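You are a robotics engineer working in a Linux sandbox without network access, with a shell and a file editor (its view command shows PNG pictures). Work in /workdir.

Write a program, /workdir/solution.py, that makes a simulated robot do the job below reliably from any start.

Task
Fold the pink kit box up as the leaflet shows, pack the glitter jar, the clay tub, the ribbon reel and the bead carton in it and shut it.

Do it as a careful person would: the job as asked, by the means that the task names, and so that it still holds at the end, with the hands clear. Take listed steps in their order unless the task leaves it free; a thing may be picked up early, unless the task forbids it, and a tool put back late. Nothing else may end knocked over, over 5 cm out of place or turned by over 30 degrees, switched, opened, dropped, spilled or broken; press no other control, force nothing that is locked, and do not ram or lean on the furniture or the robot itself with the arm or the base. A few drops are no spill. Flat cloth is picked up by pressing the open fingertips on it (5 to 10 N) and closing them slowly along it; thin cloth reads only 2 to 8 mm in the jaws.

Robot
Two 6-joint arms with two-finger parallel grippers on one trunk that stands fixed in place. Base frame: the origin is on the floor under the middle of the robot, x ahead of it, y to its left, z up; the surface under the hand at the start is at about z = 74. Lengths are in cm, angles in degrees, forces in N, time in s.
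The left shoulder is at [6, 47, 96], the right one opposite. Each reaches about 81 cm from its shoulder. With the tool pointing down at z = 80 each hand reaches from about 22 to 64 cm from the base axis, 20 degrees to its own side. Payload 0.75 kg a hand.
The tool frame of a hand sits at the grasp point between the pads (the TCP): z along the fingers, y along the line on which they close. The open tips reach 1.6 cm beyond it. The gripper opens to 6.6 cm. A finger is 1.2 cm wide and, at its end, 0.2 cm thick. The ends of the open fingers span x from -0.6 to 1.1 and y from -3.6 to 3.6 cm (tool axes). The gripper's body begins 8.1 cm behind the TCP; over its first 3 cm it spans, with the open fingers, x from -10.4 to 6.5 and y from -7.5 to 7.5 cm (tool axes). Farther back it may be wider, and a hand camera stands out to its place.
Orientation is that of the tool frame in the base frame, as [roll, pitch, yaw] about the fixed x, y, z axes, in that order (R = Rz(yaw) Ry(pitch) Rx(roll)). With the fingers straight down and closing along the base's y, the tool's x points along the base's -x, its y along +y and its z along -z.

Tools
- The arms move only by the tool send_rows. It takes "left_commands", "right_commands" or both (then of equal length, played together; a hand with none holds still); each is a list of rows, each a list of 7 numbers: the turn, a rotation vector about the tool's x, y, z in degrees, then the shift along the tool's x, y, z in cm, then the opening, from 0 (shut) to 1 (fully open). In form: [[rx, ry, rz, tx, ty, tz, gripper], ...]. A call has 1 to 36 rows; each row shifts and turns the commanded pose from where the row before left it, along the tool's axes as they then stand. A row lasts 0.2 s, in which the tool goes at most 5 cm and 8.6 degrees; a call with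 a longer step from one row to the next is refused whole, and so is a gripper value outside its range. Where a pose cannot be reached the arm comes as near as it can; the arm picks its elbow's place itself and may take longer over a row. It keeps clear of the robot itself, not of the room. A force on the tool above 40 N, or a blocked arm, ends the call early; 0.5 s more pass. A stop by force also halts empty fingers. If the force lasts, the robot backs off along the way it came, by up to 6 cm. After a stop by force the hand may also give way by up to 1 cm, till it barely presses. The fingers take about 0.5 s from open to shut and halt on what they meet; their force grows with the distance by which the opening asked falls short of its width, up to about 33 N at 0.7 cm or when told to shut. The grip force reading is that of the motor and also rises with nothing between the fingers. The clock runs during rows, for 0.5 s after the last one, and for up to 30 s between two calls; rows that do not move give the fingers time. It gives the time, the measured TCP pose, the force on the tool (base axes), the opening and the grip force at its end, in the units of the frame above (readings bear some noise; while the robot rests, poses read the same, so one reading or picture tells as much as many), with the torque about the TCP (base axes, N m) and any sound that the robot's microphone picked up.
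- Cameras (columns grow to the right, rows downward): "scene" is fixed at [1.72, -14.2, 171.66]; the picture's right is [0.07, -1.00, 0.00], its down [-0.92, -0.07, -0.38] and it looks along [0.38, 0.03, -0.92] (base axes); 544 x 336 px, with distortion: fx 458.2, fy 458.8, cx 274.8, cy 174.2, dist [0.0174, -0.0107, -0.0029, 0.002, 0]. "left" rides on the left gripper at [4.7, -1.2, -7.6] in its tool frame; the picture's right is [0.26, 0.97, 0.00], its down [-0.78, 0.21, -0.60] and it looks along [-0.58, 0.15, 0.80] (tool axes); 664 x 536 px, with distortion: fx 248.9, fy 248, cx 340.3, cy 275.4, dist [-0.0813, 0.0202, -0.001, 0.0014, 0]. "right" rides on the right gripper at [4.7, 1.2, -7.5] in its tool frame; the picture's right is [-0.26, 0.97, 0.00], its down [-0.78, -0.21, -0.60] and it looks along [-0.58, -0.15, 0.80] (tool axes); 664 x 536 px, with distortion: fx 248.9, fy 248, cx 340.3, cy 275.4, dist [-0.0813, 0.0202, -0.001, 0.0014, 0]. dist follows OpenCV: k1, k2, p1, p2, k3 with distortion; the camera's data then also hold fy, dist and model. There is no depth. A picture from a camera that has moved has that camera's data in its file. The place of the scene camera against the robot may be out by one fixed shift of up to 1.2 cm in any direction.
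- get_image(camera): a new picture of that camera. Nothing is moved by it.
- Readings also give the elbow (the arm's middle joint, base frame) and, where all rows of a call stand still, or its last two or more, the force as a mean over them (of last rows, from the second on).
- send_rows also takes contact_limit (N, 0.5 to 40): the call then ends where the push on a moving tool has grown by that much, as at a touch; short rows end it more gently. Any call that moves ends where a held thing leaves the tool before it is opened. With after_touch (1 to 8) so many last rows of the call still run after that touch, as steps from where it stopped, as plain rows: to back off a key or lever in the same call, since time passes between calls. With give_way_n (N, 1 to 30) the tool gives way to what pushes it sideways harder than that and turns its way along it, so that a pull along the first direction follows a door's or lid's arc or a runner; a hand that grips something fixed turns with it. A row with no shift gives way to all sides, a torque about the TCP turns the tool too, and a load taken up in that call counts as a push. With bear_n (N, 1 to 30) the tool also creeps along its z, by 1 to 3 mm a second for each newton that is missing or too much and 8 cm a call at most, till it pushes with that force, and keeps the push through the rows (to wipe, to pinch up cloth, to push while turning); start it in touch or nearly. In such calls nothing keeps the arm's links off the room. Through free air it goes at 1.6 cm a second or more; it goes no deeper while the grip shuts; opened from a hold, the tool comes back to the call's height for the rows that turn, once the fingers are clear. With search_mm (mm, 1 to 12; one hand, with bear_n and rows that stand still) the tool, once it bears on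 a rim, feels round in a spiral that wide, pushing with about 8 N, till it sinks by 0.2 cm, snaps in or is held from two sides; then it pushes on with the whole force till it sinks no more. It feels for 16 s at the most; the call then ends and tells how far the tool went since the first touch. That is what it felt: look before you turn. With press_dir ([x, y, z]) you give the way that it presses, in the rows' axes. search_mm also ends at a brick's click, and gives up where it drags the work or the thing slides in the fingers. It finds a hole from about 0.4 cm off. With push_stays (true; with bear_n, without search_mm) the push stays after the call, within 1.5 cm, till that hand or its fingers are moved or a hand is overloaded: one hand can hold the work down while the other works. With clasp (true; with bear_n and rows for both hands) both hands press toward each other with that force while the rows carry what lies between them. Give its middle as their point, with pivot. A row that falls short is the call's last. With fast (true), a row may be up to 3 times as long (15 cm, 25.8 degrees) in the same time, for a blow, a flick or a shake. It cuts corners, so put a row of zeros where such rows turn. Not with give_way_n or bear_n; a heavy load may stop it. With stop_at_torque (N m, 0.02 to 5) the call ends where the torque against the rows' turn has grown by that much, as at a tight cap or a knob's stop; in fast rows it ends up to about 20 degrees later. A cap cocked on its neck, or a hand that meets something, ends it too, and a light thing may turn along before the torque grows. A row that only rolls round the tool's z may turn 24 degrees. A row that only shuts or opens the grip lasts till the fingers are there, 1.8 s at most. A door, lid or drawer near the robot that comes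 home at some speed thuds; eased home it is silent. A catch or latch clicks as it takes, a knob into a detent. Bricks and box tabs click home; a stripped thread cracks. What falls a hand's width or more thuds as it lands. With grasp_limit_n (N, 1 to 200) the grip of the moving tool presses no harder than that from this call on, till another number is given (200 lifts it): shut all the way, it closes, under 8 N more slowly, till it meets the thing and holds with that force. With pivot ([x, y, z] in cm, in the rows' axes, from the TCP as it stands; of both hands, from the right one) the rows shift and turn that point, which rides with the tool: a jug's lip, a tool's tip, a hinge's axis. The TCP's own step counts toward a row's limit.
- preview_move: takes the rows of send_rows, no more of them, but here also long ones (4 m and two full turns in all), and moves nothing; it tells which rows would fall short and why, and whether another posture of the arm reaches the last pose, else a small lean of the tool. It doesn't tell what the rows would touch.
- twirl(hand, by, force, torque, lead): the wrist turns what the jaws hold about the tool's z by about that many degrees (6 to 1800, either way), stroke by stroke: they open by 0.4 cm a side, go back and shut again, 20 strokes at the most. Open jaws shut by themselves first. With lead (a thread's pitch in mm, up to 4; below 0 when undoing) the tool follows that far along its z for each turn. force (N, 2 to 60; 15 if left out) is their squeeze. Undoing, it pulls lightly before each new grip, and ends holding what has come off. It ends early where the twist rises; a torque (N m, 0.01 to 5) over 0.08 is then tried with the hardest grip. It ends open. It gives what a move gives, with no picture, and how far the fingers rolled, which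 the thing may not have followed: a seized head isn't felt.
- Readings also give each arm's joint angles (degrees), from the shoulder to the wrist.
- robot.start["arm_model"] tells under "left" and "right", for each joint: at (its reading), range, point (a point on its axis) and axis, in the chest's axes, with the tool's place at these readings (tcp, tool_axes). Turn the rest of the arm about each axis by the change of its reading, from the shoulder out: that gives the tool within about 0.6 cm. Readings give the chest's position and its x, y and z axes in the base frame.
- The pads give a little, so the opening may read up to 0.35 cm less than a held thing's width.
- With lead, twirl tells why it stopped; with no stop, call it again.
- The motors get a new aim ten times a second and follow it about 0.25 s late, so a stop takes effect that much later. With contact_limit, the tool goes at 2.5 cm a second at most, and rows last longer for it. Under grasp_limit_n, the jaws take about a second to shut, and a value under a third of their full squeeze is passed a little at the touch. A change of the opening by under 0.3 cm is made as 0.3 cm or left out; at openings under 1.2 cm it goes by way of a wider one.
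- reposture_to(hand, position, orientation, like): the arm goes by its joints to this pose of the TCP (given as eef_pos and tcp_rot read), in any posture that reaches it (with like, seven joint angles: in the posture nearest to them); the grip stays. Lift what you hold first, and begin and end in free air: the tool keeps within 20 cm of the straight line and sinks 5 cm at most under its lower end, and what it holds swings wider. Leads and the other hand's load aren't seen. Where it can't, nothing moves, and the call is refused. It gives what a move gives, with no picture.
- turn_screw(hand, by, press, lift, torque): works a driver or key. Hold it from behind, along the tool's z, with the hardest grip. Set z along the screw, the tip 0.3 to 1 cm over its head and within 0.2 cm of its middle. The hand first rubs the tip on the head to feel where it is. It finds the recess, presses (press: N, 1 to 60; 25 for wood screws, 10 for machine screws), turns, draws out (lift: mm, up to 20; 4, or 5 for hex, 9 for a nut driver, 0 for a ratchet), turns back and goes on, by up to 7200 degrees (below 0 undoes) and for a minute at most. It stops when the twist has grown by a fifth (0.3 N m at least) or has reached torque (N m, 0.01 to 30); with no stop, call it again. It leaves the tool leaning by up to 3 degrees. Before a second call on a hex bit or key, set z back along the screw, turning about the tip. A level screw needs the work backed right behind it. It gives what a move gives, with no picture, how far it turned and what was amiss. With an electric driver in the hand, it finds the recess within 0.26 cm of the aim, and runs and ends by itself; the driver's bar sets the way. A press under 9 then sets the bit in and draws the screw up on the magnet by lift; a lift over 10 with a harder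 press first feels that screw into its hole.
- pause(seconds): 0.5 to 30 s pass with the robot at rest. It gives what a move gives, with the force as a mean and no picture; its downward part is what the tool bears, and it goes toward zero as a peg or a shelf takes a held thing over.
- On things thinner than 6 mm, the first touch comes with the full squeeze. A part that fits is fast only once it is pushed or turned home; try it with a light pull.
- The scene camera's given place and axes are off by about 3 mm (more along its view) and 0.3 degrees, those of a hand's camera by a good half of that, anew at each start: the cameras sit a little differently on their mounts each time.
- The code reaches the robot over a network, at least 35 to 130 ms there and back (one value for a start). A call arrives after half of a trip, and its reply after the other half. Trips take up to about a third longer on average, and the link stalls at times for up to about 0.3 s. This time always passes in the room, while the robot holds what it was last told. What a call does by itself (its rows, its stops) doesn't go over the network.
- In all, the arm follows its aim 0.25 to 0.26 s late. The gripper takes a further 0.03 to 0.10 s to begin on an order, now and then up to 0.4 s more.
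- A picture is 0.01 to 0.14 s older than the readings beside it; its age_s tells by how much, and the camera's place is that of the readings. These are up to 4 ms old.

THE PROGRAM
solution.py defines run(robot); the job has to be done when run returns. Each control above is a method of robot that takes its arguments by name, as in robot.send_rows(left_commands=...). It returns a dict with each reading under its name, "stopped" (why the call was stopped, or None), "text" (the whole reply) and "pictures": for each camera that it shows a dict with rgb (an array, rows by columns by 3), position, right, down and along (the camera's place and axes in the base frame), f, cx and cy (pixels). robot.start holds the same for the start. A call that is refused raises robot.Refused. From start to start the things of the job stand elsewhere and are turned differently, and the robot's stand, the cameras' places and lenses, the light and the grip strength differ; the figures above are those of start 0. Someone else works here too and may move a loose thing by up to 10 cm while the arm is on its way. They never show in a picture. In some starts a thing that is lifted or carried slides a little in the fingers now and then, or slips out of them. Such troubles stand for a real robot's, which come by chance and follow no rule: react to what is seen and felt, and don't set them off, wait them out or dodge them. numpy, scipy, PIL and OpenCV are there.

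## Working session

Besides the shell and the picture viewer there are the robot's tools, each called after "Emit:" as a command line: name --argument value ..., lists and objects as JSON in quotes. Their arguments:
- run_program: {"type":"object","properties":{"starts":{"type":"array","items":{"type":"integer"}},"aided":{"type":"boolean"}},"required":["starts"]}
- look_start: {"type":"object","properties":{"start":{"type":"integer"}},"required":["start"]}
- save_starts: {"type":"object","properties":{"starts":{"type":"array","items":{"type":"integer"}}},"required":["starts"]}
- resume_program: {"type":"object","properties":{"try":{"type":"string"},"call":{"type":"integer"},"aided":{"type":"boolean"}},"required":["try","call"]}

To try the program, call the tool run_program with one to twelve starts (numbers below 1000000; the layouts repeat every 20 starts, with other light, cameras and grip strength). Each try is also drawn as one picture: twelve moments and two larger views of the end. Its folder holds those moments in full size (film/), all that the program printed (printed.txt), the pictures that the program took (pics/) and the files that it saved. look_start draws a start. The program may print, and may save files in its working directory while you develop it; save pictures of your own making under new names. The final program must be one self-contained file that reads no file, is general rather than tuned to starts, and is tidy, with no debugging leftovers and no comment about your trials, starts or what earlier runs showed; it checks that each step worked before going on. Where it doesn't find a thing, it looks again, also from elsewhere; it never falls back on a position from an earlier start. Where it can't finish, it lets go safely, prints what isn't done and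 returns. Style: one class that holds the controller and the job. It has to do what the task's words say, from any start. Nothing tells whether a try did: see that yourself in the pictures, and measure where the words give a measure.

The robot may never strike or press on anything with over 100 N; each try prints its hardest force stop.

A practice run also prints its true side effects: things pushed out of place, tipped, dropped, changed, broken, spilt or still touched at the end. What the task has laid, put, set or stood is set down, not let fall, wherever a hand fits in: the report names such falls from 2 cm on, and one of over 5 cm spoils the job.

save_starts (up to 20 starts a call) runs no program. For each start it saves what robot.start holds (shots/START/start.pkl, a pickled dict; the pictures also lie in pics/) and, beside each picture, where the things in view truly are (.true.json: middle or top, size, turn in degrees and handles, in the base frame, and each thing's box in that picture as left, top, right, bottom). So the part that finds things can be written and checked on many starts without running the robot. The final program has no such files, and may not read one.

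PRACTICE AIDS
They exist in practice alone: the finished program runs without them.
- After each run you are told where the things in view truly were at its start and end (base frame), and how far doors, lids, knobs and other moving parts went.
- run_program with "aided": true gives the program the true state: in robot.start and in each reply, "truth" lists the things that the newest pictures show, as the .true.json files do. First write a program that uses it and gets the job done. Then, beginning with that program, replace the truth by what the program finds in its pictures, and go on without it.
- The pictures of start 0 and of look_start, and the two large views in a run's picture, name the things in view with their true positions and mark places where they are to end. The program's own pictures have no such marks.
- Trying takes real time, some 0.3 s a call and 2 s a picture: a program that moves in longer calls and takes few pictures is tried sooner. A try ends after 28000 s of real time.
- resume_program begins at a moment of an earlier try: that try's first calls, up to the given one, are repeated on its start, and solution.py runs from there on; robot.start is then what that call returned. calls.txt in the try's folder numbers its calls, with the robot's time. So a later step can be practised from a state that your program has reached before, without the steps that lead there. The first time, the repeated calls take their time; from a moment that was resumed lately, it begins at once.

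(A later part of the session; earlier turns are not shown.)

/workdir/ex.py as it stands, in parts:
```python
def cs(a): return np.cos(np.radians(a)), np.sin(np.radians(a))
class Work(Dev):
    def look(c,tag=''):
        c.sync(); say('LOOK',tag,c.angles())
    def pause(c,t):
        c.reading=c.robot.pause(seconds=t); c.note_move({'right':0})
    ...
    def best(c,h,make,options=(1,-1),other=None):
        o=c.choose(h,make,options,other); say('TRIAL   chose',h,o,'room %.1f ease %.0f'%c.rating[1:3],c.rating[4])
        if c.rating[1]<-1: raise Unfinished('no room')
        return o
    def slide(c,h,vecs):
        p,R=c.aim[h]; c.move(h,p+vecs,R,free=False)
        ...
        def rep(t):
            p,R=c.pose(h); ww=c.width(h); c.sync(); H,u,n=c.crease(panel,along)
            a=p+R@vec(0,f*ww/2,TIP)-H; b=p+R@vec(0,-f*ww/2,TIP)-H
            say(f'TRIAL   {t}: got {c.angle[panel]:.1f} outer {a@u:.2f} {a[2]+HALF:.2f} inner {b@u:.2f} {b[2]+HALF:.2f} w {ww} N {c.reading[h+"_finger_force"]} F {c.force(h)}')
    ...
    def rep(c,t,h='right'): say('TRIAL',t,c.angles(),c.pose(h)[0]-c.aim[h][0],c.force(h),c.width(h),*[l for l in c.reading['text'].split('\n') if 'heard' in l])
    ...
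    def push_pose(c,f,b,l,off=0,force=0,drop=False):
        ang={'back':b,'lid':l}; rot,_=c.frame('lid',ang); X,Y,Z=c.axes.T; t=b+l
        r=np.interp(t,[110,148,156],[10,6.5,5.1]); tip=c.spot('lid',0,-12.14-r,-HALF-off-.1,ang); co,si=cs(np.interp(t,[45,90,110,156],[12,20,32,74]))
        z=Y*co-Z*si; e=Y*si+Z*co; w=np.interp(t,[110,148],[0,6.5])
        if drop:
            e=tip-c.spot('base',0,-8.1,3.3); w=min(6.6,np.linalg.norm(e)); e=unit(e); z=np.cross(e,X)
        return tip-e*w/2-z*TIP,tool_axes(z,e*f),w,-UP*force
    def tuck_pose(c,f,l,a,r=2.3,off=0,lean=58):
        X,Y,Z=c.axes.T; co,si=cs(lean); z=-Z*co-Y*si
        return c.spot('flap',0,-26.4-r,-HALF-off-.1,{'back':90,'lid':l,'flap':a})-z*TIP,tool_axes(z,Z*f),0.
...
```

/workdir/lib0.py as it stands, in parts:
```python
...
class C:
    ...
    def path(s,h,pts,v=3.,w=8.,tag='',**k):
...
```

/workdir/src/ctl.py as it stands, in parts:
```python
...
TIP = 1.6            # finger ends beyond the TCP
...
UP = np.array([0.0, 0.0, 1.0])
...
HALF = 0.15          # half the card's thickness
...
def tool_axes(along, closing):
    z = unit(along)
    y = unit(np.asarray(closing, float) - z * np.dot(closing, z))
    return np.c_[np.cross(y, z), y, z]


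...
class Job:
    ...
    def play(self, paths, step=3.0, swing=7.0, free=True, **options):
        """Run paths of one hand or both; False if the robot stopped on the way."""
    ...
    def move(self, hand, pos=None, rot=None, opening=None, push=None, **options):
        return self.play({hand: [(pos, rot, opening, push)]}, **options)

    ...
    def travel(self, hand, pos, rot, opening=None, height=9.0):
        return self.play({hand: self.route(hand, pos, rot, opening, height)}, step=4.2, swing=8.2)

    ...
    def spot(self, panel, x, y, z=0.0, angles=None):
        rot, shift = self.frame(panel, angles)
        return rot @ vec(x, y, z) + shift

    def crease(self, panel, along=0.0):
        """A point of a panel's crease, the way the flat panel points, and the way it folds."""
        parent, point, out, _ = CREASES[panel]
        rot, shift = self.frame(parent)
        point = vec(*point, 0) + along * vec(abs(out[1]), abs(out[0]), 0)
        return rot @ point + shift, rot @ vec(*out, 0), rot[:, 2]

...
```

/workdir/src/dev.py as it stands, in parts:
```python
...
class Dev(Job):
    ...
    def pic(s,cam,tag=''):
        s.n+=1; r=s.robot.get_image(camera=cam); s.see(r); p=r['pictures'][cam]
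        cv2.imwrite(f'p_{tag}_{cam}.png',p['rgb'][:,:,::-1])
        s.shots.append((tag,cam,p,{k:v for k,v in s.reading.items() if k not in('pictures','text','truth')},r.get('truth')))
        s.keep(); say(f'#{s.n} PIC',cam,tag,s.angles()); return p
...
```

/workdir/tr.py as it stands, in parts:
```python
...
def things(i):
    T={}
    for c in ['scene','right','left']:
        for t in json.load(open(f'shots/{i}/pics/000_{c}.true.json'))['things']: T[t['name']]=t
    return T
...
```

```bash
cd /workdir; python3 - <<'E'
s=open('ex.py').read()
i=s.index('    def tuck_pose')
s=s[:i]+'''    def corner(c,f,l,a,r=2.2,back=0,extra=0,ov=0):
        keep=dict(c.angle); c.angle.update(back=90,lid=l); H,u,n=c.crease('flap',-2); c.angle=keep
        co,si=cs(a/2); b=n*co-u*si; e=u*co+n*si; mid=H+b*(r*si-back)-u*ov
        return mid-b*TIP,tool_axes(b,e*f),2*(r*co+HALF*si)+extra
    def close_lid(c,ov=1.2):
        h='right'; c.look(); b0=c.angle['back']; a0=c.angle['flap']; X,Y,Z=c.axes.T
        mk=lambda f:[c.push_pose(f,b0,0,2)]+[c.push_pose(f,b,0) for b in np.linspace(b0,90,5)]+[c.push_pose(f,90,l,0,3) for l in (14,28,43,57)]+[c.push_pose(f,90,57,0,3,True)]
        f=c.best(h,mk); path=mk(f)
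        c.travel(h,path[0][0]-Y*5,*path[0][1:3],height=18); c.play({h:path[0:6]},step=1.5,free=False); c.rep('back up')
        for k in (6,8,10): c.play({h:path[k:k+2]},step=1,free=False); c.rep('lid')
        L='left'; c.slide(L,UP*.8+Y*1); c.slide(L,UP*3+Y*4); c.look()
        mk=lambda g:[c.corner(g,57,a0,2.4,4.5,1),c.corner(g,59,a0,2.4,0,.3)]+[c.corner(g,l,a,ov=ov*k) for l,a,k in ((61,a0+10,.5),(63,85,.8),(65,100,1),(67,110,1),(72,110,1),(76,110,1),(80,108,.8))]
        g=c.best(L,mk); path=mk(g)
        c.travel(L,*path[0],height=16); c.pic('left','before')
        for p in path[1:]: c.move(L,*p,step=.7,free=False); c.rep('tuck %s'%c.reading['left_finger_force'],L)
        c.pic('left','tucked')
        def at(z,lean,w,F=0):
            co,si=cs(lean); zz=-Z*co-Y*si; e=Y*co-Z*si; return c.spot('base',-2,4.,z)+e*w/2-zz*TIP,tool_axes(zz,e*g),w,-UP*F
        c.move(L,*at(6.7,15,5),free=False); c.rep('opened',L); c.move(L,*at(4.6,0,5.5,8),step=.7,free=False); c.rep('pressed',L); c.pause(8)
        c.slide(L,UP*6+Y*3); c.rep('left off'); c.slide(h,UP*2-Y*1); c.slide(h,UP*6); c.rep('off'); c.pause(20); c.pic('scene','off'); c.pic('left','off'); c.look()
'''
s=s.replace("r=np.interp(t,[110,148,156],[10,6.5,5.1])","r=np.interp(t,[110,147],[10,5.1])").replace("np.interp(t,[45,90,110,156],[12,20,32,74])","np.interp(t,[45,90,110,147],[12,20,32,65])").replace("w=np.interp(t,[110,148],[0,6.5])","w=np.interp(t,[110,147],[0,6.5])").replace("tip=c.spot('lid',0,-12.14-r,-HALF-off-.1,ang)","tip=c.spot('lid',2,-12.14-r,-HALF-off-.1,ang)").replace("e=tip-c.spot('base',0,-8.1,3.3)","e=tip-c.spot('base',2,-7.9,3.3)")
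open('ex.py','w').write(s)
E
cat > e.py <<'E'
FROM=('040',287)
def exp(c):
    c.close_lid()
E
./mk; python3 dry2.py 2>&1| grep 'chose\|ok\|Unf\|TRIAL \['
```

```text
TRIAL   chose right 1 room 2.4 ease 14 table
TRIAL   chose left 1 room 3.1 ease 8 goods
dry ok
```

Emit:
resume_program --try "040_start4" --call 287 --aided true

```text
start 4: the program ran to its end; ended at 628 s after 27 calls; force stops 0; side effects: none; picture: runs/041_start4/film.png
truly, at the start (base frame, cm): pink kit box middle [35.5, -13.9, 74.1], turned -180.0 degrees; glitter jar middle [39.1, 19.3, 76.5], turned -94.0 degrees; pink kit box inside top [35.5, -14.1, 74.3], turned -180.0 degrees; clay tub middle [38.5, 11.3, 76.4], turned -94.0 degrees; ribbon reel middle [29.1, 20.0, 75.9], turned -94.0 degrees; bead carton middle [28.5, 12.1, 76.0], turned -94.0 degrees; kit goods board middle [33.8, 15.7, 74.4], turned -94.0 degrees; pink kit box right side middle [24.6, -14.0, 74.1], turned to 0.0 degrees (shut 90.0, open 0.0); pink kit box right front ear middle [24.5, -3.8, 74.1], turned to -0.0 degrees (shut 90.0, open 0.0); pink kit box front wall middle [35.4, -4.0, 74.1], turned to -0.0 degrees (shut 90.0, open 0.0); pink kit box inner wall middle [35.4, 1.2, 74.1], turned to 0.0 degrees (shut 90.0, open 0.0); pink kit box wall top middle [35.4, -1.4, 74.1], turned to -0.0 degrees (shut 90.0, open 0.0); pink kit box right back ear middle [24.6, -23.8, 74.1], turned to 0.0 degrees (shut 90.0, open 0.0); pink kit box back wall middle [35.5, -23.8, 74.1], turned to -0.0 degrees (shut 90.0, open 0.0); pink kit box left side middle [46.4, -13.8, 74.1], turned to 0.0 degrees (shut 90.0, open 0.0); pink kit box left front ear middle [46.3, -3.6, 74.1], turned to -0.0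 degrees (shut 90.0, open 0.0)
truly, at the end (base frame, cm): pink kit box middle [34.4, -5.2, 74.1], turned -178.0 degrees; glitter jar middle [39.1, 19.3, 76.5], turned -94.0 degrees; pink kit box inside top [34.4, -5.4, 74.3], turned -178.0 degrees; clay tub middle [38.5, 11.3, 76.4], turned -94.0 degrees; ribbon reel middle [29.1, 20.0, 75.9], turned -94.0 degrees; bead carton middle [28.5, 12.1, 76.0], turned -94.0 degrees; pink kit box wall top middle [34.2, 2.1, 78.7], turned to 79.2 degrees (shut 90.0, open 0.0); pink kit box front wall middle [34.2, 2.4, 76.4], turned to 89.5 degrees (shut 90.0, open 0.0); pink kit box inner wall middle [34.2, 1.7, 76.6], turned to 99.8 degrees (shut 90.0, open 0.0); pink kit box lid flap middle [34.3, 1.3, 76.2], turned to 84.4 degrees (shut 90.0, open 0.0); pink kit box right front ear middle [28.4, 1.9, 76.4], turned to 89.6 degrees (shut 90.0, open 0.0); pink kit box lid middle [34.4, -5.9, 78.3], turned to 95.2 degrees (shut 90.0, open 0.0); pink kit box back wall middle [34.6, -13.0, 76.4], turned to 87.4 degrees (shut 90.0, open 0.0); pink kit box right side middle [25.8, -5.5, 76.4], turned to 89.7 degrees (shut 90.0, open 0.0); pink kit box right lid wing middle [26.2, -6.0, 76.6], turned to 89.5 degrees (shut 90.0, open 0.0); pink kit box left lid wing middle [42.7, -5.5, 76.6], turned to 87.6 degrees (shut 90.0, open 0.0)
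truly, parts that move: pink kit box right side turns from 90 (shut) to 0 (open) degrees: 0 at the start, 0 to 89.7 on the way, 89.7 at the end; pink kit box right front ear turns from 90 (shut) to 0 (open) degrees: -0 at the start, -0 to 89.6 on the way, 89.6 at the end; pink kit box front wall turns from 90 (shut) to 0 (open) degrees: -0 at the start, -0 to 90.5 on the way, 89.5 at the end; pink kit box inner wall turns from 90 (shut) to 0 (open) degrees: 0 at the start, 0 to 101 on the way, 99.8 at the end; pink kit box wall top turns from 90 (shut) to 0 (open) degrees: -0 at the start, -0 to 79.5 on the way, 79.2 at the end; pink kit box right back ear turns from 90 (shut) to 0 (open) degrees: 0 at the start, 0 to 90.8 on the way, 89.7 at the end; pink kit box back wall turns from 90 (shut) to 0 (open) degrees: -0 at the start, -0 to 90.6 on the way, 87.4 at the end; pink kit box left side turns from 90 (shut) to 0 (open) degrees: 0 at the start, 0 to 89.7 on the way, 89.7 at the end
```

```bash
cd /workdir; HIDE='[RL][FB]E|[RL]S|FW|IW|WT|[RL]W' ./lf 041
```

```text
0 LOOK BW=40? FL=58 [35.0 -5.9] 2.0
0 chose right 1 room 2.4 ease 14 table
289 back up BW=86 FL=58 LID=5 [35.0 -5.9] 2.0 [0.23 -0.01 0.06] [0.1 -0.3 -3.3] 0.0
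290 lid BW=91 FL=58 LID=22 [35.0 -5.9] 2.0 [0.45 -0.78 -0.15] [-3.3 -4.1 1.7] 1.37
291 lid BW=91 FL=58 LID=51 [35.0 -5.9] 2.0 [0.49 -0.23 0.37] [-3.5 -3.3 3.5] 6.55
292 lid BW=91 FL=58 LID=52 [35.0 -5.9] 2.0 [0.29 -0.6 -0.05] [1.5 -0.1 3.1] 5.96
294 LOOK BW=91 FL=58 LID=52 [35.0 -5.9] 2.0
294 chose left 1 room 3.1 ease 8 goods
297 tuck 0.1 BW=90 FL=59 LID=59 [35.0 -6.0] 2.0 [-0.23 -0.1 0.06] [4.9 -9.5 0.5] 4.79
298 tuck 0.1 BW=90 FL=61 LID=64 [35.2 -6.7] 2.0 [-0.16 0.05 0.09] [5.5 -9.2 -1.1] 3.81
299 tuck 0.7 BW=89 FL=79 LID=68 [35.2 -6.8] 2.0 [-0.08 0.18 0.14] [4.3 -4.1 0.6] 3.42
300 tuck 0.9 BW=86 FL=89 LID=74 [35.3 -6.9] 3.0 [0.03 0.37 0.09] [3.2 -2.3 0.2] 3.05
301 tuck 1.2 BW=85 FL=96 LID=77 [35.3 -6.9] 3.0 [0.08 0.42 -0.01] [4.2 -3.2 -1.6] 2.8
302 tuck 0.7 BW=86 FL=92 LID=81 [35.2 -7.0] 3.0 [0.13 0.54 -0.03] [0.8 2.6 1.7] 2.77
303 tuck 0.8 BW=86 FL=91 LID=84 [35.2 -7.0] 3.0 [0.12 0.52 0. ] [1.3 1.2 4.2] 2.77
304 tuck 0.1 BW=86 FL=91 LID=85 [35.1 -6.9] 3.0 [0.04 0.33 0.47] [-0.9 1. 6.9] 2.72
306 opened BW=86 FL=91 LID=85 [34.9 -5.9] 2.0 [0.04 -0.11 0.19] [-3. 5.5 0.2] 4.98
307 pressed BW=88 FL=85 LID=94 [34.8 -5.8] 2.0 [0.14 0.29 -0.25] [-2.8 5. 6.8] 5.6
309 left off BW=87 FL=84 LID=95 [34.4 -5.2] 2.0 [-0.13 -0.68 -0.47] [0.1 -0.1 1.9] 5.96
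311 off BW=87 FL=84 LID=95 [34.4 -5.2] 2.0 [0.09 -0.39 0.35] [0.5 0.8 -3.6] 5.96
314 LOOK BW=87 FL=84 LID=95 [34.4 -5.2] 2.0
```

```bash
cd /workdir; cp ex.py ex_v1.py; cp src/ctl.py src/ctl_v1.py; cp src/dev.py src/dev_v1.py; cat geo.py | cut -c1-220 | head -40; python3 - <<'E'
from tr import things
import numpy as np
sz={}
for i in range(20):
    for n,t in things(i).items():
        sz.setdefault(n,[]).append(t['size'])
for n,v in sz.items(): v=np.array(v); print(n,len(v),v.min(0),v.max(0))
print(things(4)['clay tub'])
E
```

```text
import numpy as np,cv2,pickle
from scipy.spatial.transform import Rotation as Rot
def cam(p):
    K=np.array([[p['f'],0,p['cx']],[0,p['fy'],p['cy']],[0,0,1]]); R=np.c_[p['right'],p['down'],p['along']]
    U,_,V=np.linalg.svd(R); return K,np.array(p['dist'],float),U@V,np.array(p['position'],float)
def proj(p,P,R=None,t=None):
    K,D,R0,t0=cam(p); R=R0 if R is None else R; t=t0 if t is None else t
    X=(np.array(P,float).reshape(-1,3)-t)@R; x=X[:,:2]/X[:,2:]; r2=(x**2).sum(1)
    k1,k2,p1,p2,k3=D; f=1+k1*r2+k2*r2**2+k3*r2**3
    u=x[:,0]*f+2*p1*x[:,0]*x[:,1]+p2*(r2+2*x[:,0]**2); v=x[:,1]*f+p1*(r2+2*x[:,1]**2)+2*p2*x[:,0]*x[:,1]
    return np.c_[u*K[0,0]+K[0,2],v*K[1,1]+K[1,2]]
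def rect(p,o,B,xr,yr,s,z=0.3,R=None,t=None):
    # image: columns = -y, rows = -x
    ys=np.arange(yr[1],yr[0],-1/s); xs=np.arange(xr[1],xr[0],-1/s); Y,X=np.meshgrid(ys,xs)
    P=np.c_[X.ravel(),Y.ravel(),np.full(X.size,z)]@B.T+o
    uv=proj(p,P,R,t).astype(np.float32)
    return cv2.remap(p['rgb'],uv[:,0].reshape(X.shape),uv[:,1].reshape(X.shape),cv2.INTER_CUBIC)[:,:,::-1].copy()
from scipy.optimize import least_squares
from scipy.ndimage import map_coordinates
HALF=[(0,17.25),(3.1,17.25),(3.1,17.5),(6.5,17.5),(6.5,17.25),(8.2,17.25),(8.2,12.85),(8.5,12.85),(8.5,12.2),None,(8.85,13.0),(12.0,13.0),(13.0,11.2),(13.0,7.35),(13.15,7.35),(13.15,-7.35),(13.0,-7.35),(13.0,-10.6),(11.9
def segs(H=HALF):
    S=[]
    for a,b in zip(H[:-1],H[1:]):
        if a and b: S.append((a,b)); S.append(((-b[0],b[1]),(-a[0],a[1])))
    return np.array(S,float)
def pinkness(rgb):
    f=cv2.GaussianBlur(rgb.astype(np.float32),(0,0),0.7)
    return (f[...,0]-f[...,1]),f.sum(2)/3
def fit(p,o,B,S,R=None,t=None,ranges=(25,14,8,4,3,3),z=0.3):
    K,D,R0,t0=cam(p); R=R0 if R is None else R; t=t0 if t is None else t
    pk,lum=pinkness(p['rgb']); P=[];T=[]
    for a,b in S:
        L=np.linalg.norm(b-a)
        if L<1.2: continue
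        for s in np.linspace(0.3/L,1-0.3/L,int(L/0.3)): P.append([*(a+s*(b-a)),z]);T.append([*((b-a)/L),0])
    P=np.array(P)@B.T+o;T=np.array(T)@B.T; N=np.cross([0,0,1],T)
    for rg in ranges:
        Q=P.copy(); Q[((t-P)*N).sum(1)>0,2]-=z
        uv=proj(p,Q,R,t); d=proj(p,Q+.01*T,R,t)-uv; d/=np.linalg.norm(d,axis=1)[:,None]; n=np.c_[-d[:,1],d[:,0]]
        n*=np.sign((n*(proj(p,Q+.01*N,R,t)-uv)).sum(1))[:,None]Traceback (most recent call last):
  File "<stdin>", line 6, in <module>
KeyError: 'size'
```

```bash
cd /workdir; ls; wc -l src/*.py ex.py geo.py tr.py; cat src/ctl.py
```

```text
__pycache__
dry.py
dry2.py
e.py
e1.py
e2.py
e_keep.py
ex.py
ex_old.py
ex_v1.py
geo.py
kin.py
lf
lg
lib0.py
mk
mont.py
off.py
pics
runs
sh
shots
solution.py
src
start0
t1.py
t2.py
t3.py
t4.py
t5.py
tr.py
v
  356 src/ctl.py
  356 src/ctl_v1.py
   63 src/dev.py
   63 src/dev_v1.py
  292 ex.py
   52 geo.py
   23 tr.py
 1205 total
import cv2
import numpy as np

HANDS = ("left", "right")
JOINTS = [0, 1, 3, 4, 5, 6]
TABLE = 74.0
TIP = 1.6            # finger ends beyond the TCP
SPAN = 6.6           # full opening
STIFFNESS = np.array([0.9, 5.2, 4.4, 0.25, 0.85, 0.2])   # N m per degree
UP = np.array([0.0, 0.0, 1.0])


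# The blank, flat, about the middle of its base: x across it, y toward the front wall, z = 0 inside the card.
HALF = 0.15          # half the card's thickness
CREASES = {          # panel: parent, a point of its crease, the way it points when flat, its length
    "side+": ("base", (8.65, 0), (1, 0), 4.51), "side-": ("base", (-8.65, 0), (-1, 0), 4.51),
    "front ear+": ("side+", (10.96, 7.35), (0, 1), 5.96), "front ear-": ("side-", (-10.96, 7.35), (0, 1), 5.96),
    "back ear+": ("side+", (10.96, -7.35), (0, -1), 5.18), "back ear-": ("side-", (-10.96, -7.35), (0, -1), 5.18),
    "front": ("base", (0, 7.65), (0, 1), 4.51), "top": ("front", (0, 12.16), (0, 1), 0.69),
    "inner": ("top", (0, 12.85), (0, 1), 4.4), "back": ("base", (0, -7.65), (0, -1), 4.49),
    "lid": ("back", (0, -12.14), (0, -1), 14.26), "flap": ("lid", (0, -26.4), (0, -1), 3.72),
    "wing+": ("lid", (8.2, -20.5), (1, 0), 3.7), "wing-": ("lid", (-8.2, -20.5), (-1, 0), 3.7)}


# The gripper as blocks (middle, half size) in tool axes, about the middle between the finger ends.
BODY = np.array([[(0, 0, -10.4), (3.3, 7.5, 0.7)], [(5.5, 0, -9.4), (1.0, 3.3, 1.1)],
                 [(-7.5, 0, -13.2), (4.0, 3.0, 1.8)], [(0, 0, -16.5), (3.5, 3.8, 5.5)]])
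FINGER = np.array([[(0, 0.45, -1), (1.0, 0.35, 1)], [(0, 0.95, -3), (1.8, 0.7, 1)],
                   [(0, 1.5, -5), (2.5, 1.1, 1)], [(0, 1.6, -7.9), (2.7, 1.1, 1.9)]])
GRID = np.array([(x, y, z) for x in (-1, 0, 1) for y in (-1, -0.5, 0, 0.5, 1) for z in (-1, 1)])
STAND = (18.0, 83.4)  # front and top of the plate that the arms stand on


def vec(*values):
    return np.array(values, float)


def unit(v):
    v = np.asarray(v, float)
    return v / np.linalg.norm(v)


def turn(v):
    """Rotation matrix of a rotation vector in degrees."""
    return cv2.Rodrigues(np.radians(np.asarray(v, float)))[0]


def turn_of(matrix):
    """Rotation vector, in degrees, of a rotation matrix."""
    skew = vec(matrix[2, 1] - matrix[1, 2], matrix[0, 2] - matrix[2, 0], matrix[1, 0] - matrix[0, 1]) / 2
    sine, cosine = np.linalg.norm(skew), (np.trace(matrix) - 1) / 2
    if sine < 1e-4:
        return np.degrees(skew if cosine > 0 else cv2.Rodrigues(matrix)[0].ravel())
    return np.degrees(np.arctan2(sine, cosine)) * skew / sine


def from_rpy(angles):
    return turn([0, 0, angles[2]]) @ turn([0, angles[1], 0]) @ turn([angles[0], 0, 0])


def nearest_rotation(matrix):
    u, _, v = np.linalg.svd(matrix)
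    return u @ v


def tool_axes(along, closing):
    z = unit(along)
    y = unit(np.asarray(closing, float) - z * np.dot(closing, z))
    return np.c_[np.cross(y, z), y, z]


DOWN = tool_axes([0, 0, -1], [0, 1, 0])


def blocks(opening):
    finger = FINGER + [[(0, opening / 2, 0), (0, 0, 0)]]
    return np.r_[BODY, finger, finger * [[(1, -1, 1), (1, 1, 1)]]]


def hull(pos, rot, opening):
    """Points on the surface of a gripper."""
    parts = blocks(opening)
    return (parts[:, :1] + parts[:, 1:] * GRID + (0, 0, TIP)).reshape(-1, 3) @ rot.T + pos


def gap(points, pos, rot, opening):
    """Distance from a gripper to the nearest of some points."""
    parts = blocks(opening)
    out = abs(((points - pos) @ rot - (0, 0, TIP))[:, None] - parts[:, 0]) - parts[:, 1]
    return (np.linalg.norm(np.maximum(out, 0), axis=2) + np.minimum(out.max(2), 0)).min()


class Unfinished(Exception):
    """A step of the job could not be done."""


class Job:
    def __init__(self, robot):
        self.robot = robot
        self.reading = robot.start
        self.model, self.command, self.aim, self.grip = {}, {}, {}, {}
        self.offset, self.lag, self.lean, self.push = {}, {}, {}, {}
        chest = np.array(robot.start["chest position"], float)
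        for hand in HANDS:
            m = robot.start["arm_model"][hand]
            self.model[hand] = dict(
                at=np.array(m["at"])[JOINTS], range=np.array(m["range"])[JOINTS],
                point=np.array(m["point"])[JOINTS] + chest, axis=[unit(m["axis"][j]) for j in JOINTS],
                tcp=np.array(m["tcp"]) + chest, axes=nearest_rotation(np.array(m["tool_axes"]).T))
            self.offset[hand] = np.zeros(6)
            self.lag[hand] = np.array([[-0.1, -1.0, -0.45, -0.25, -0.3, -0.2], [0.1, 0.4, 0.5, 0.25, 0.3, 0.2]])
            self.lean[hand] = np.zeros(6)
            self.push[hand] = np.zeros(3)
            self.grip[hand] = min(SPAN, self.reading[hand + "_width"])
            self.command[hand] = self.read_pose(hand)
            self.aim[hand] = self.pose(hand)
        self.origin, self.axes = np.zeros(3), np.eye(3)
        self.angle = dict.fromkeys(CREASES, 0.0)
        self.obstacles = np.zeros((1, 3))
        self.leaflet = vec(54, -14, TABLE), unit([-1, 0, 0.2])

    # ---------------------------------------------------------------- kinematics

    def forward(self, hand, q, jacobian=False):
        m = self.model[hand]
        rot, shift, axes, points = np.eye(3), np.zeros(3), [], []
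        for axis, point, angle in zip(m["axis"], m["point"], q - m["at"]):
            axes.append(rot @ axis)
            points.append(rot @ point + shift)
            step = turn(axis * angle)
            shift = shift + rot @ (point - step @ point)
            rot = rot @ step
        pos = rot @ m["tcp"] + shift
        if not jacobian:
            return pos, rot @ m["axes"]
        axes = np.array(axes)
        return pos, rot @ m["axes"], np.r_[np.radians(np.cross(axes, pos - np.array(points)).T), axes.T]

    def inverse(self, hand, pos, rot, q):
        """Joint angles near q for a TCP pose, and how far they miss it."""
        for _ in range(40):
            p, r, jac = self.forward(hand, q, True)
            miss = np.r_[pos - p, turn_of(rot @ r.T)]
            if abs(miss).max() < 1e-3:
                break
            step = np.linalg.solve(jac.T @ jac + 1e-5 * np.eye(6), jac.T @ miss)
            q = q + step * min(1.0, 15 / abs(step).max())
        return q, abs(miss).max()

    def posture(self, hand, pos, rot):
        """The arm's usual joint angles for a TCP pose; None where it cannot be reached."""
        model = self.model[hand]
        reach = pos - 19.5 * rot[:, 2] - model["point"][1]
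        here = self.joints(hand)
        away = self.forward(hand, here)
        away = away[0] - 19.5 * away[1][:, 2] - model["point"][1]
        q = vec(here[0] + np.degrees(np.arctan2(reach[1], reach[0]) - np.arctan2(away[1], away[0])), 25, 75, 0, 70, 0)
        q[5] = turn_of(self.forward(hand, q)[1].T @ rot)[2]
        q, miss = self.inverse(hand, pos, rot, q)
        q = (q + 180) % 360 - 180
        return q if miss < 0.05 and self.margin(hand, q) > 1 else None

    def margin(self, hand, q):
        """How far the nearest joint is from its end."""
        limits, motor = self.model[hand]["range"], q - self.offset[hand]
        return min((motor - limits[:, 0]).min(), (limits[:, 1] - motor).min())

    def ease(self, hand, stops):
        """The least margin of the joints along a path; below zero where it cannot be followed."""
        q = self.posture(hand, *stops[0][:2])
        if q is None:
            return -1.0
        least = 30.0
        for pos, rot, *_ in stops:
            q, miss = self.inverse(hand, pos, rot, q)
            least = min(least, min(self.margin(hand, q) - 1, max(0.5, abs(q[4]) / 2 - 4)) if miss < 0.05 else -1.0)
        return least

    def room(self, hand, stops, others=None):
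        """The least distance of the gripper from the stand, the leaflet, the table, the goods and the other gripper."""
        partner = HANDS[hand == "left"]
        others = [other[:3] for other in others or [(*self.aim[partner], self.grip[partner])]]
        clouds = np.vstack([hull(*other) for other in others])
        least, opening, self.why = 5.0, self.grip[hand], ''
        for pos, rot, *rest in stops:
            opening = rest[0] if rest and rest[0] is not None else opening
            points = hull(pos, rot, opening)
            terms = (np.maximum(points[:, 0] - STAND[0], points[:, 2] - STAND[1]).min() - 1.2,
                        points[:len(BODY) * len(GRID), 2].min() - TABLE,
                        ((points - self.leaflet[0]) @ self.leaflet[1]).min(),
                        gap(self.obstacles, pos, rot, opening) - 0.5, gap(clouds, pos, rot, opening) - 0.5,
                        *(gap(points, *other) - 0.5 for other in others))
            if min(terms) < least: least, self.why = min(terms), ("stand table leaflet goods" + " hand" * 99).split()[np.argmin(terms)]
        return least

    def choose(self, hand, make, options, others=None):
        """Of some ways to do a move, the one with the most room and the least turning."""
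        rated = []
        for rank, option in enumerate(options):
            stops = make(option)
            ease = self.ease(hand, stops)
            if ease > 0:
                turning = abs(self.posture(hand, *stops[0][:2]) - self.joints(hand)).max()
                room = self.room(hand, stops, others)
                rated.append((min(room, 2.0) * 3 + min(ease, 6) / 2 - turning / 200 - rank / len(options) / 2, room, ease, option, self.why))
        if not rated:
            raise Unfinished(f"the {hand} hand finds no way to its work")
        self.rating = max(rated, key=lambda r: r[0])
        return self.rating[3]

    def read_pose(self, hand):
        return np.array(self.reading[hand + "_eef_pos"], float), from_rpy(self.reading[hand + "_tcp_rot"])

    def joints(self, hand):
        """Motor angles, refined by the finer reading of the pose."""
        return self.inverse(hand, *self.read_pose(hand), np.array(self.reading[hand + "_joint angles"], float)[JOINTS])[0]

    def pose(self, hand):
        """Where the TCP truly is."""
        return self.forward(hand, self.joints(hand) + self.offset[hand])

    def force(self, hand):
        return np.array(self.reading[hand + "_contact_force"], float)

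    def width(self, hand):
        return self.reading[hand + "_width"]

    # ---------------------------------------------------------------- motion

    def interpolate(self, hand, stops, step, swing):
        """Poses, row by row, through stops given as (position, axes, opening, push)."""
        (p0, r0), g0, f0 = self.aim[hand], self.grip[hand], self.push[hand]
        track = []
        for stop in stops:
            p1, r1, g1, f1 = (list(stop) + [None] * 3)[:4]
            p1 = p0 if p1 is None else np.asarray(p1, float)
            r1 = r0 if r1 is None else r1
            g1 = g0 if g1 is None else g1
            f1 = np.zeros(3) if f1 is None else np.asarray(f1, float)
            spin = turn_of(r0.T @ r1)
            count = int(max(1, np.ceil(np.linalg.norm(p1 - p0) / step - 1e-6), np.ceil(np.linalg.norm(spin) / swing - 1e-6)))
            for s in np.arange(1, count + 1) / count:
                track.append((p0 + s * (p1 - p0), r0 @ turn(s * spin), g0 + s * (g1 - g0), f0 + s * (f1 - f0)))
            p0, r0, g0, f0 = p1, r1, g1, f1
        return track

    def rows_for(self, hand, track):
        """Rows that make the true tool follow a track despite joint offsets and friction."""
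        last = self.joints(hand) + self.offset[hand]
        lean, lag, (p0, r0) = self.lean[hand], self.lag[hand], self.command[hand]
        limits, rows, states = self.model[hand]["range"], [], []
        for pos, rot, opening, push in track:
            q, miss = self.inverse(hand, pos, rot, last)
            motor = q - self.offset[hand]
            if miss > 0.05 or (motor < limits[:, 0] + 1).any() or (motor > limits[:, 1] - 1).any():
                raise Unfinished(f"the {hand} hand cannot reach {np.round(pos, 1)} {np.round(motor)}")
            lean = np.clip(lean + (q - last) / 0.12, -1, 1)
            last = q
            motor = motor + lag.mean(0) + lean * (lag[1] - lag[0]) / 2
            if push.any():
                jac = self.forward(hand, q, True)[2]
                lever = np.degrees(jac[:3]) + np.cross(jac[3:].T, TIP * rot[:, 2]).T
                motor = motor + lever.T @ push / 100 / STIFFNESS
            p1, r1 = self.forward(hand, motor)
            spin = turn_of(r0.T @ r1)
            count = int(max(1, np.ceil(np.linalg.norm(p1 - p0) / 4.9), np.ceil(np.linalg.norm(spin) / 8.5)))
            for k in range(count):
                shift = (r0 @ turn(spin * k / count)).T @ (p1 - p0) / count
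                rows.append([float(x) for x in (*spin / count, *shift, np.clip(opening / SPAN, 0, 1))])
                states.append(((p0 + (p1 - p0) * (k + 1) / count, r0 @ turn(spin * (k + 1) / count)),
                               (pos, rot), opening, push, lean, motor))
            p0, r0 = p1, r1
        return rows, states

    def play(self, paths, step=3.0, swing=7.0, free=True, **options):
        """Run paths of one hand or both; False if the robot stopped on the way."""
        plans = {h: self.rows_for(h, self.interpolate(h, stops, step, swing)) for h, stops in paths.items()}
        length = max(len(rows) for rows, _ in plans.values())
        before = {h: self.joints(h) for h in plans}
        for rows, states in plans.values():
            while len(rows) < length:
                rows.append([0.0] * 6 + rows[-1][6:])
                states.append(states[-1])
        for first in range(0, length, 36):
            self.reading = self.robot.send_rows(
                **{h + "_commands": rows[first:first + 36] for h, (rows, _) in plans.items()}, **options)
            short = "out of reach" in self.reading["text"] or "fell short" in self.reading["text"]
            for h, (_, states) in plans.items():
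                self.command[h], self.aim[h], self.grip[h], self.push[h], self.lean[h], _ = states[min(first + 36, length) - 1]
            self.note_move(plans)
            if self.reading["stopped"] or short:
                for h in plans:
                    self.command[h], self.aim[h], self.push[h] = self.read_pose(h), self.pose(h), np.zeros(3)
                return False
        if free:
            for h, (_, states) in plans.items():
                now = self.joints(h)
                if abs(now[4]) < 15:
                    continue
                for j in np.flatnonzero((abs(self.lean[h]) == 1) & (abs(now - before[h]) > 0.1)):
                    side = int(self.lean[h][j] > 0)
                    change = np.clip(states[-1][5][j] - now[j] - self.lag[h][side, j], -0.6, 0.6)
                    self.lag[h][side, j] += 0.8 * change
                    self.lag[h][1 - side, j] += 0.4 * change
        return True

    def move(self, hand, pos=None, rot=None, opening=None, push=None, **options):
        return self.play({hand: [(pos, rot, opening, push)]}, **options)

    def route(self, hand, pos, rot, opening=None, height=9.0):
        """Stops that lead up to a height over the table, across, and down to a pose."""
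        target = self.posture(hand, pos, rot)
        if target is None:
            raise Unfinished(f"the {hand} hand cannot reach {np.round(pos, 1)}")
        (p0, r0), q0 = self.aim[hand], self.joints(hand) + self.offset[hand]
        start, end = (vec(*p[:2], max(p[2], TABLE + TIP + height)) for p in (p0, pos))
        stops = [(start, r0)] if start[2] > p0[2] else []
        count = int(max(np.linalg.norm(end - start) / 4.0, abs(target - q0).max() / 7.5)) + 1
        for s in np.arange(1, count + 1) / count:
            stops.append((start + s * (end - start), self.forward(hand, q0 + s * (target - q0))[1], opening))
        return stops + ([(pos, rot, opening)] if end[2] > pos[2] else [])

    def travel(self, hand, pos, rot, opening=None, height=9.0):
        return self.play({hand: self.route(hand, pos, rot, opening, height)}, step=4.2, swing=8.2)

    def settle(self, hand, within=0.1):
        """Repeat the last aim till the tool is there."""
        for _ in range(3):
            if np.linalg.norm(self.pose(hand)[0] - self.aim[hand][0]) < within:
                return
            self.move(hand)

    # ---------------------------------------------------------------- the box as a chain of panels

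    def frame(self, panel, angles=None):
        """Rotation and shift that take a panel from the flat blank to where it is."""
        if panel == "base":
            return self.axes, self.origin
        parent, point, out, _ = CREASES[panel]
        rot, shift = self.frame(parent, angles)
        point, step = vec(*point, 0), turn(np.cross(vec(*out, 0), UP) * {**self.angle, **(angles or {})}[panel])
        return rot @ step, shift + rot @ (point - step @ point)

    def spot(self, panel, x, y, z=0.0, angles=None):
        rot, shift = self.frame(panel, angles)
        return rot @ vec(x, y, z) + shift

    def crease(self, panel, along=0.0):
        """A point of a panel's crease, the way the flat panel points, and the way it folds."""
        parent, point, out, _ = CREASES[panel]
        rot, shift = self.frame(parent)
        point = vec(*point, 0) + along * vec(abs(out[1]), abs(out[0]), 0)
        return rot @ point + shift, rot @ vec(*out, 0), rot[:, 2]

    def note_move(self, plans):
        pass
```

```bash
cd /workdir; cat src/dev.py; cat mk lf sh tr.py
```

```text
import pickle, os, copy, glob
np.set_printoptions(precision=2,suppress=True,linewidth=200)
LOG=open('log.txt','w',buffering=1)
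def say(*a): print(*a,file=LOG)
SHORT={'left side':'LS','right side':'RS','left front ear':'LFE','right front ear':'RFE','left back ear':'LBE','right back ear':'RBE','front wall':'FW','wall top':'WT','inner wall':'IW','back wall':'BW','lid':'LID','left lid wing':'LW','right lid wing':'RW','lid flap':'FL'}
NAMES={'left side':'side+','right side':'side-','left front ear':'front ear+','right front ear':'front ear-','left back ear':'back ear+','right back ear':'back ear-','front wall':'front','wall top':'top','inner wall':'inner','back wall':'back','lid':'lid','left lid wing':'wing+','right lid wing':'wing-','lid flap':'flap'}
GOODS=['glitter jar','clay tub','ribbon reel','bead carton']
class Dev(Job):
    def __init__(s,robot):
        s.T={}; s.shots=[]; s.moves=[]; s.states={}; s.n=0; s.quiet=False
        super().__init__(robot); s.see(robot.start)
    def see(s,r):
        s.fresh=set()
        for t in r.get('truth',[]):
            n=t['name'].replace('pink kit box ',''); s.T[n]=t; s.fresh.add(n)
    def angles(s):
        b=s.T.get('pink kit box',{})
        return ' '.join(f"{SHORT[n]}={t['now']:.0f}"+('' if n in s.fresh else '?') for n,t in s.T.items() if 'now' in t and abs(t['now'])>0.5)+f" | box {b.get('centre')} yaw {(b.get('yaw',0)+360)%360-180} tilt {b.get('tilt')}"
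    def note_move(s,plans):
        s.n+=1; L=s.reading; s.see(L)
        extra=[l for l in L['text'].split('\n') if not l.startswith(('left_','right_','chest','clock','left joints','right joints','stops so'))]
        for h in plans:
            p,R=s.pose(h); a=s.aim[h]
            s.moves.append((h,s.command[h],s.aim[h],s.push[h],{k:v for k,v in L.items() if k not in('pictures','truth')}))
            say(f'#{s.n} t={L["clock"]}',h[0],'at',p,'err',p-a[0],np.round(turn_of(R@a[1].T),1),'F',L[h+'_contact_force'],'w',L[h+'_width'],L[h+'_finger_force'],extra or '')
        s.keep()
        if L.get('truth') and not s.quiet: say('      ',s.angles())
    def pic(s,cam,tag=''):
        s.n+=1; r=s.robot.get_image(camera=cam); s.see(r); p=r['pictures'][cam]
        cv2.imwrite(f'p_{tag}_{cam}.png',p['rgb'][:,:,::-1])
        s.shots.append((tag,cam,p,{k:v for k,v in s.reading.items() if k not in('pictures','text','truth')},r.get('truth')))
        s.keep(); say(f'#{s.n} PIC',cam,tag,s.angles()); return p
    def true_box(s):
        b=s.T['pink kit box']; return vec(*b['centre'][:2],74.),turn([0,0,b['yaw']+180])
    def sync(s):
        o,B=s.true_box(); s.origin,s.axes=o+UP*HALF,B
        s.obstacles=np.array([[0,0,0.]]+[vec(*t['centre'][:2],t['foot_top_z'][1])+vec(x,y,0)*t['size'][0]/2 for n,t in s.T.items() if n in GOODS for x,y in ((0,0),(1,0),(-1,0),(0,1),(0,-1),(.7,.7),(.7,-.7),(-.7,.7),(-.7,-.7))])
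        for n,k in NAMES.items():
            if n in s.T: s.angle[k]=s.T[n]['now']
        if 'truth' in s.reading and 'back wall' not in s.fresh:
            for n,k,m in (('lid','lid',(0,-19.27)),('lid flap','flap',(0,-28.26)),('left lid wing','wing+',(10.05,-19.26)),('right lid wing','wing-',(-10.05,-19.26))):
                if n in s.fresh:
                    if 'lid' not in s.fresh and s.angle['lid']<14: s.angle['lid']=0
                    s.angle['back']=min(range(0,92),key=lambda b:np.linalg.norm(s.spot(k,*m,0,{'back':b})-s.T[n]['centre']))
                    s.T.setdefault('back wall',{})['now']=s.angle['back']; break
    def keep(s):
        s.states[s.n]=copy.deepcopy({k:v for k,v in s.__dict__.items() if k not in('robot','reading','shots','moves','states')})
    def restore(s,run,n):
        s.__dict__.update(pickle.load(open(glob.glob(f'/workdir/runs/{run}*/states.pkl')[0],'rb'))[n])
    def save(s):
        pickle.dump(s.states,open('states.pkl','wb'))
        pickle.dump(s.shots,open('shots.pkl','wb')); pickle.dump((s.model,s.moves),open('moves.pkl','wb'))
    def cal4(s):
        s.offset={'right':vec(0.39,0.18,-0.43,-1.18,0.49,0.86),'left':vec(-0.22,-0.7,0.46,1.26,-0.36,-0.7)}
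        for h in HANDS: s.aim[h]=s.pose(h)
FROM=None
def run(robot):
    if FROM:
        c=Work.__new__(Work); c.leaflet=vec(54,-14,74),unit([-1,0,.2]); c.restore(*FROM); c.robot=robot; c.reading=robot.start; c.shots=[]; c.moves=[]; c.states={}; c.see(robot.start)
    else: c=Work(robot)
    try: exp(c)
    finally: c.save()
#!/bin/bash
cd /workdir; cat src/ctl.py src/dev.py ex.py ${1:-e.py} > solution.py; python3 -m py_compile solution.py
#!/bin/bash
/workdir/lg "$@" | sed -E "s/ (${HIDE:-[RL]BE})=-?[0-9]*\??//g; s/TRIAL //; s/ yaw / /" | cut -c1-170 | uniq -f1
#!/usr/bin/env python3
import sys,glob,os
sys.path.insert(0,'/workdir')
from mont import mont
# sh RUN cols scale tags...
d=sorted(glob.glob(f'/workdir/runs/{sys.argv[1]}*'))[-1]
fs=sorted(glob.glob(d+'/p_*.png'),key=os.path.getmtime)
if sys.argv[4:]: fs=[f for t in sys.argv[4:] for f in sorted(glob.glob(f'{d}/p_{t}*.png'),key=os.path.getmtime)]
import cv2
ims=[]
for f in fs:
    im=cv2.imread(f)
    if 'scene' not in f: im=im[::-1,::-1].copy()
    cv2.putText(im,f.split('/')[-1][2:-4],(5,24),0,.8,(0,255,255),2); ims.append(im)
mont(ims,'/workdir/v/a.png',int(sys.argv[2]),float(sys.argv[3]))
import json,pickle,numpy as np
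def things(i):
    T={}
    for c in ['scene','right','left']:
        for t in json.load(open(f'shots/{i}/pics/000_{c}.true.json'))['things']: T[t['name']]=t
    return T
if __name__=='__main__':
  allnames=set()
  for i in range(20):
    T=things(i); allnames|=set(T)
    d=pickle.load(open(f'shots/{i}/start.pkl','rb'))
    b=T['pink kit box']
    print(i,b['centre'][:2],b['size'][:2],round((b['yaw']+360)%360-180),'|',[ (T[n]['centre'][:2]) for n in ['glitter jar','clay tub','ribbon reel','bead carton']],T['bead carton']['yaw'],np.round(d['pictures']['scene']['position']),d['pictures']['scene']['f'],d['pictures']['left']['f'],d['left_eef_pos'],d['right_eef_pos'])
  print(allnames)
  print({(n,tuple(things(i)[n]['size'])) for i in range(20) for n in ['glitter jar','clay tub','ribbon reel','bead carton']})
  # parts in the box frame
  P={}
  for i in range(20):
    T=things(i); b=T['pink kit box']; a=np.radians(b['yaw']+180); R=np.array([[np.cos(a),-np.sin(a)],[np.sin(a),np.cos(a)]])
    for n,t in T.items():
        if 'pivot' in t:
            P.setdefault(n,[]).append(np.r_[(np.array(t['centre'][:2])-b['centre'][:2])@R,(np.array(t['pivot'][:2])-b['centre'][:2])@R,np.array(t['axis'][:2])@R,(np.array(t.get('handles',[[np.nan]*3])[0][:2])-b['centre'][:2])@R,t['shut_open']])
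  for n,v in sorted(P.items()): print(n[13:],len(v),np.round(np.mean(v,0),2))
```

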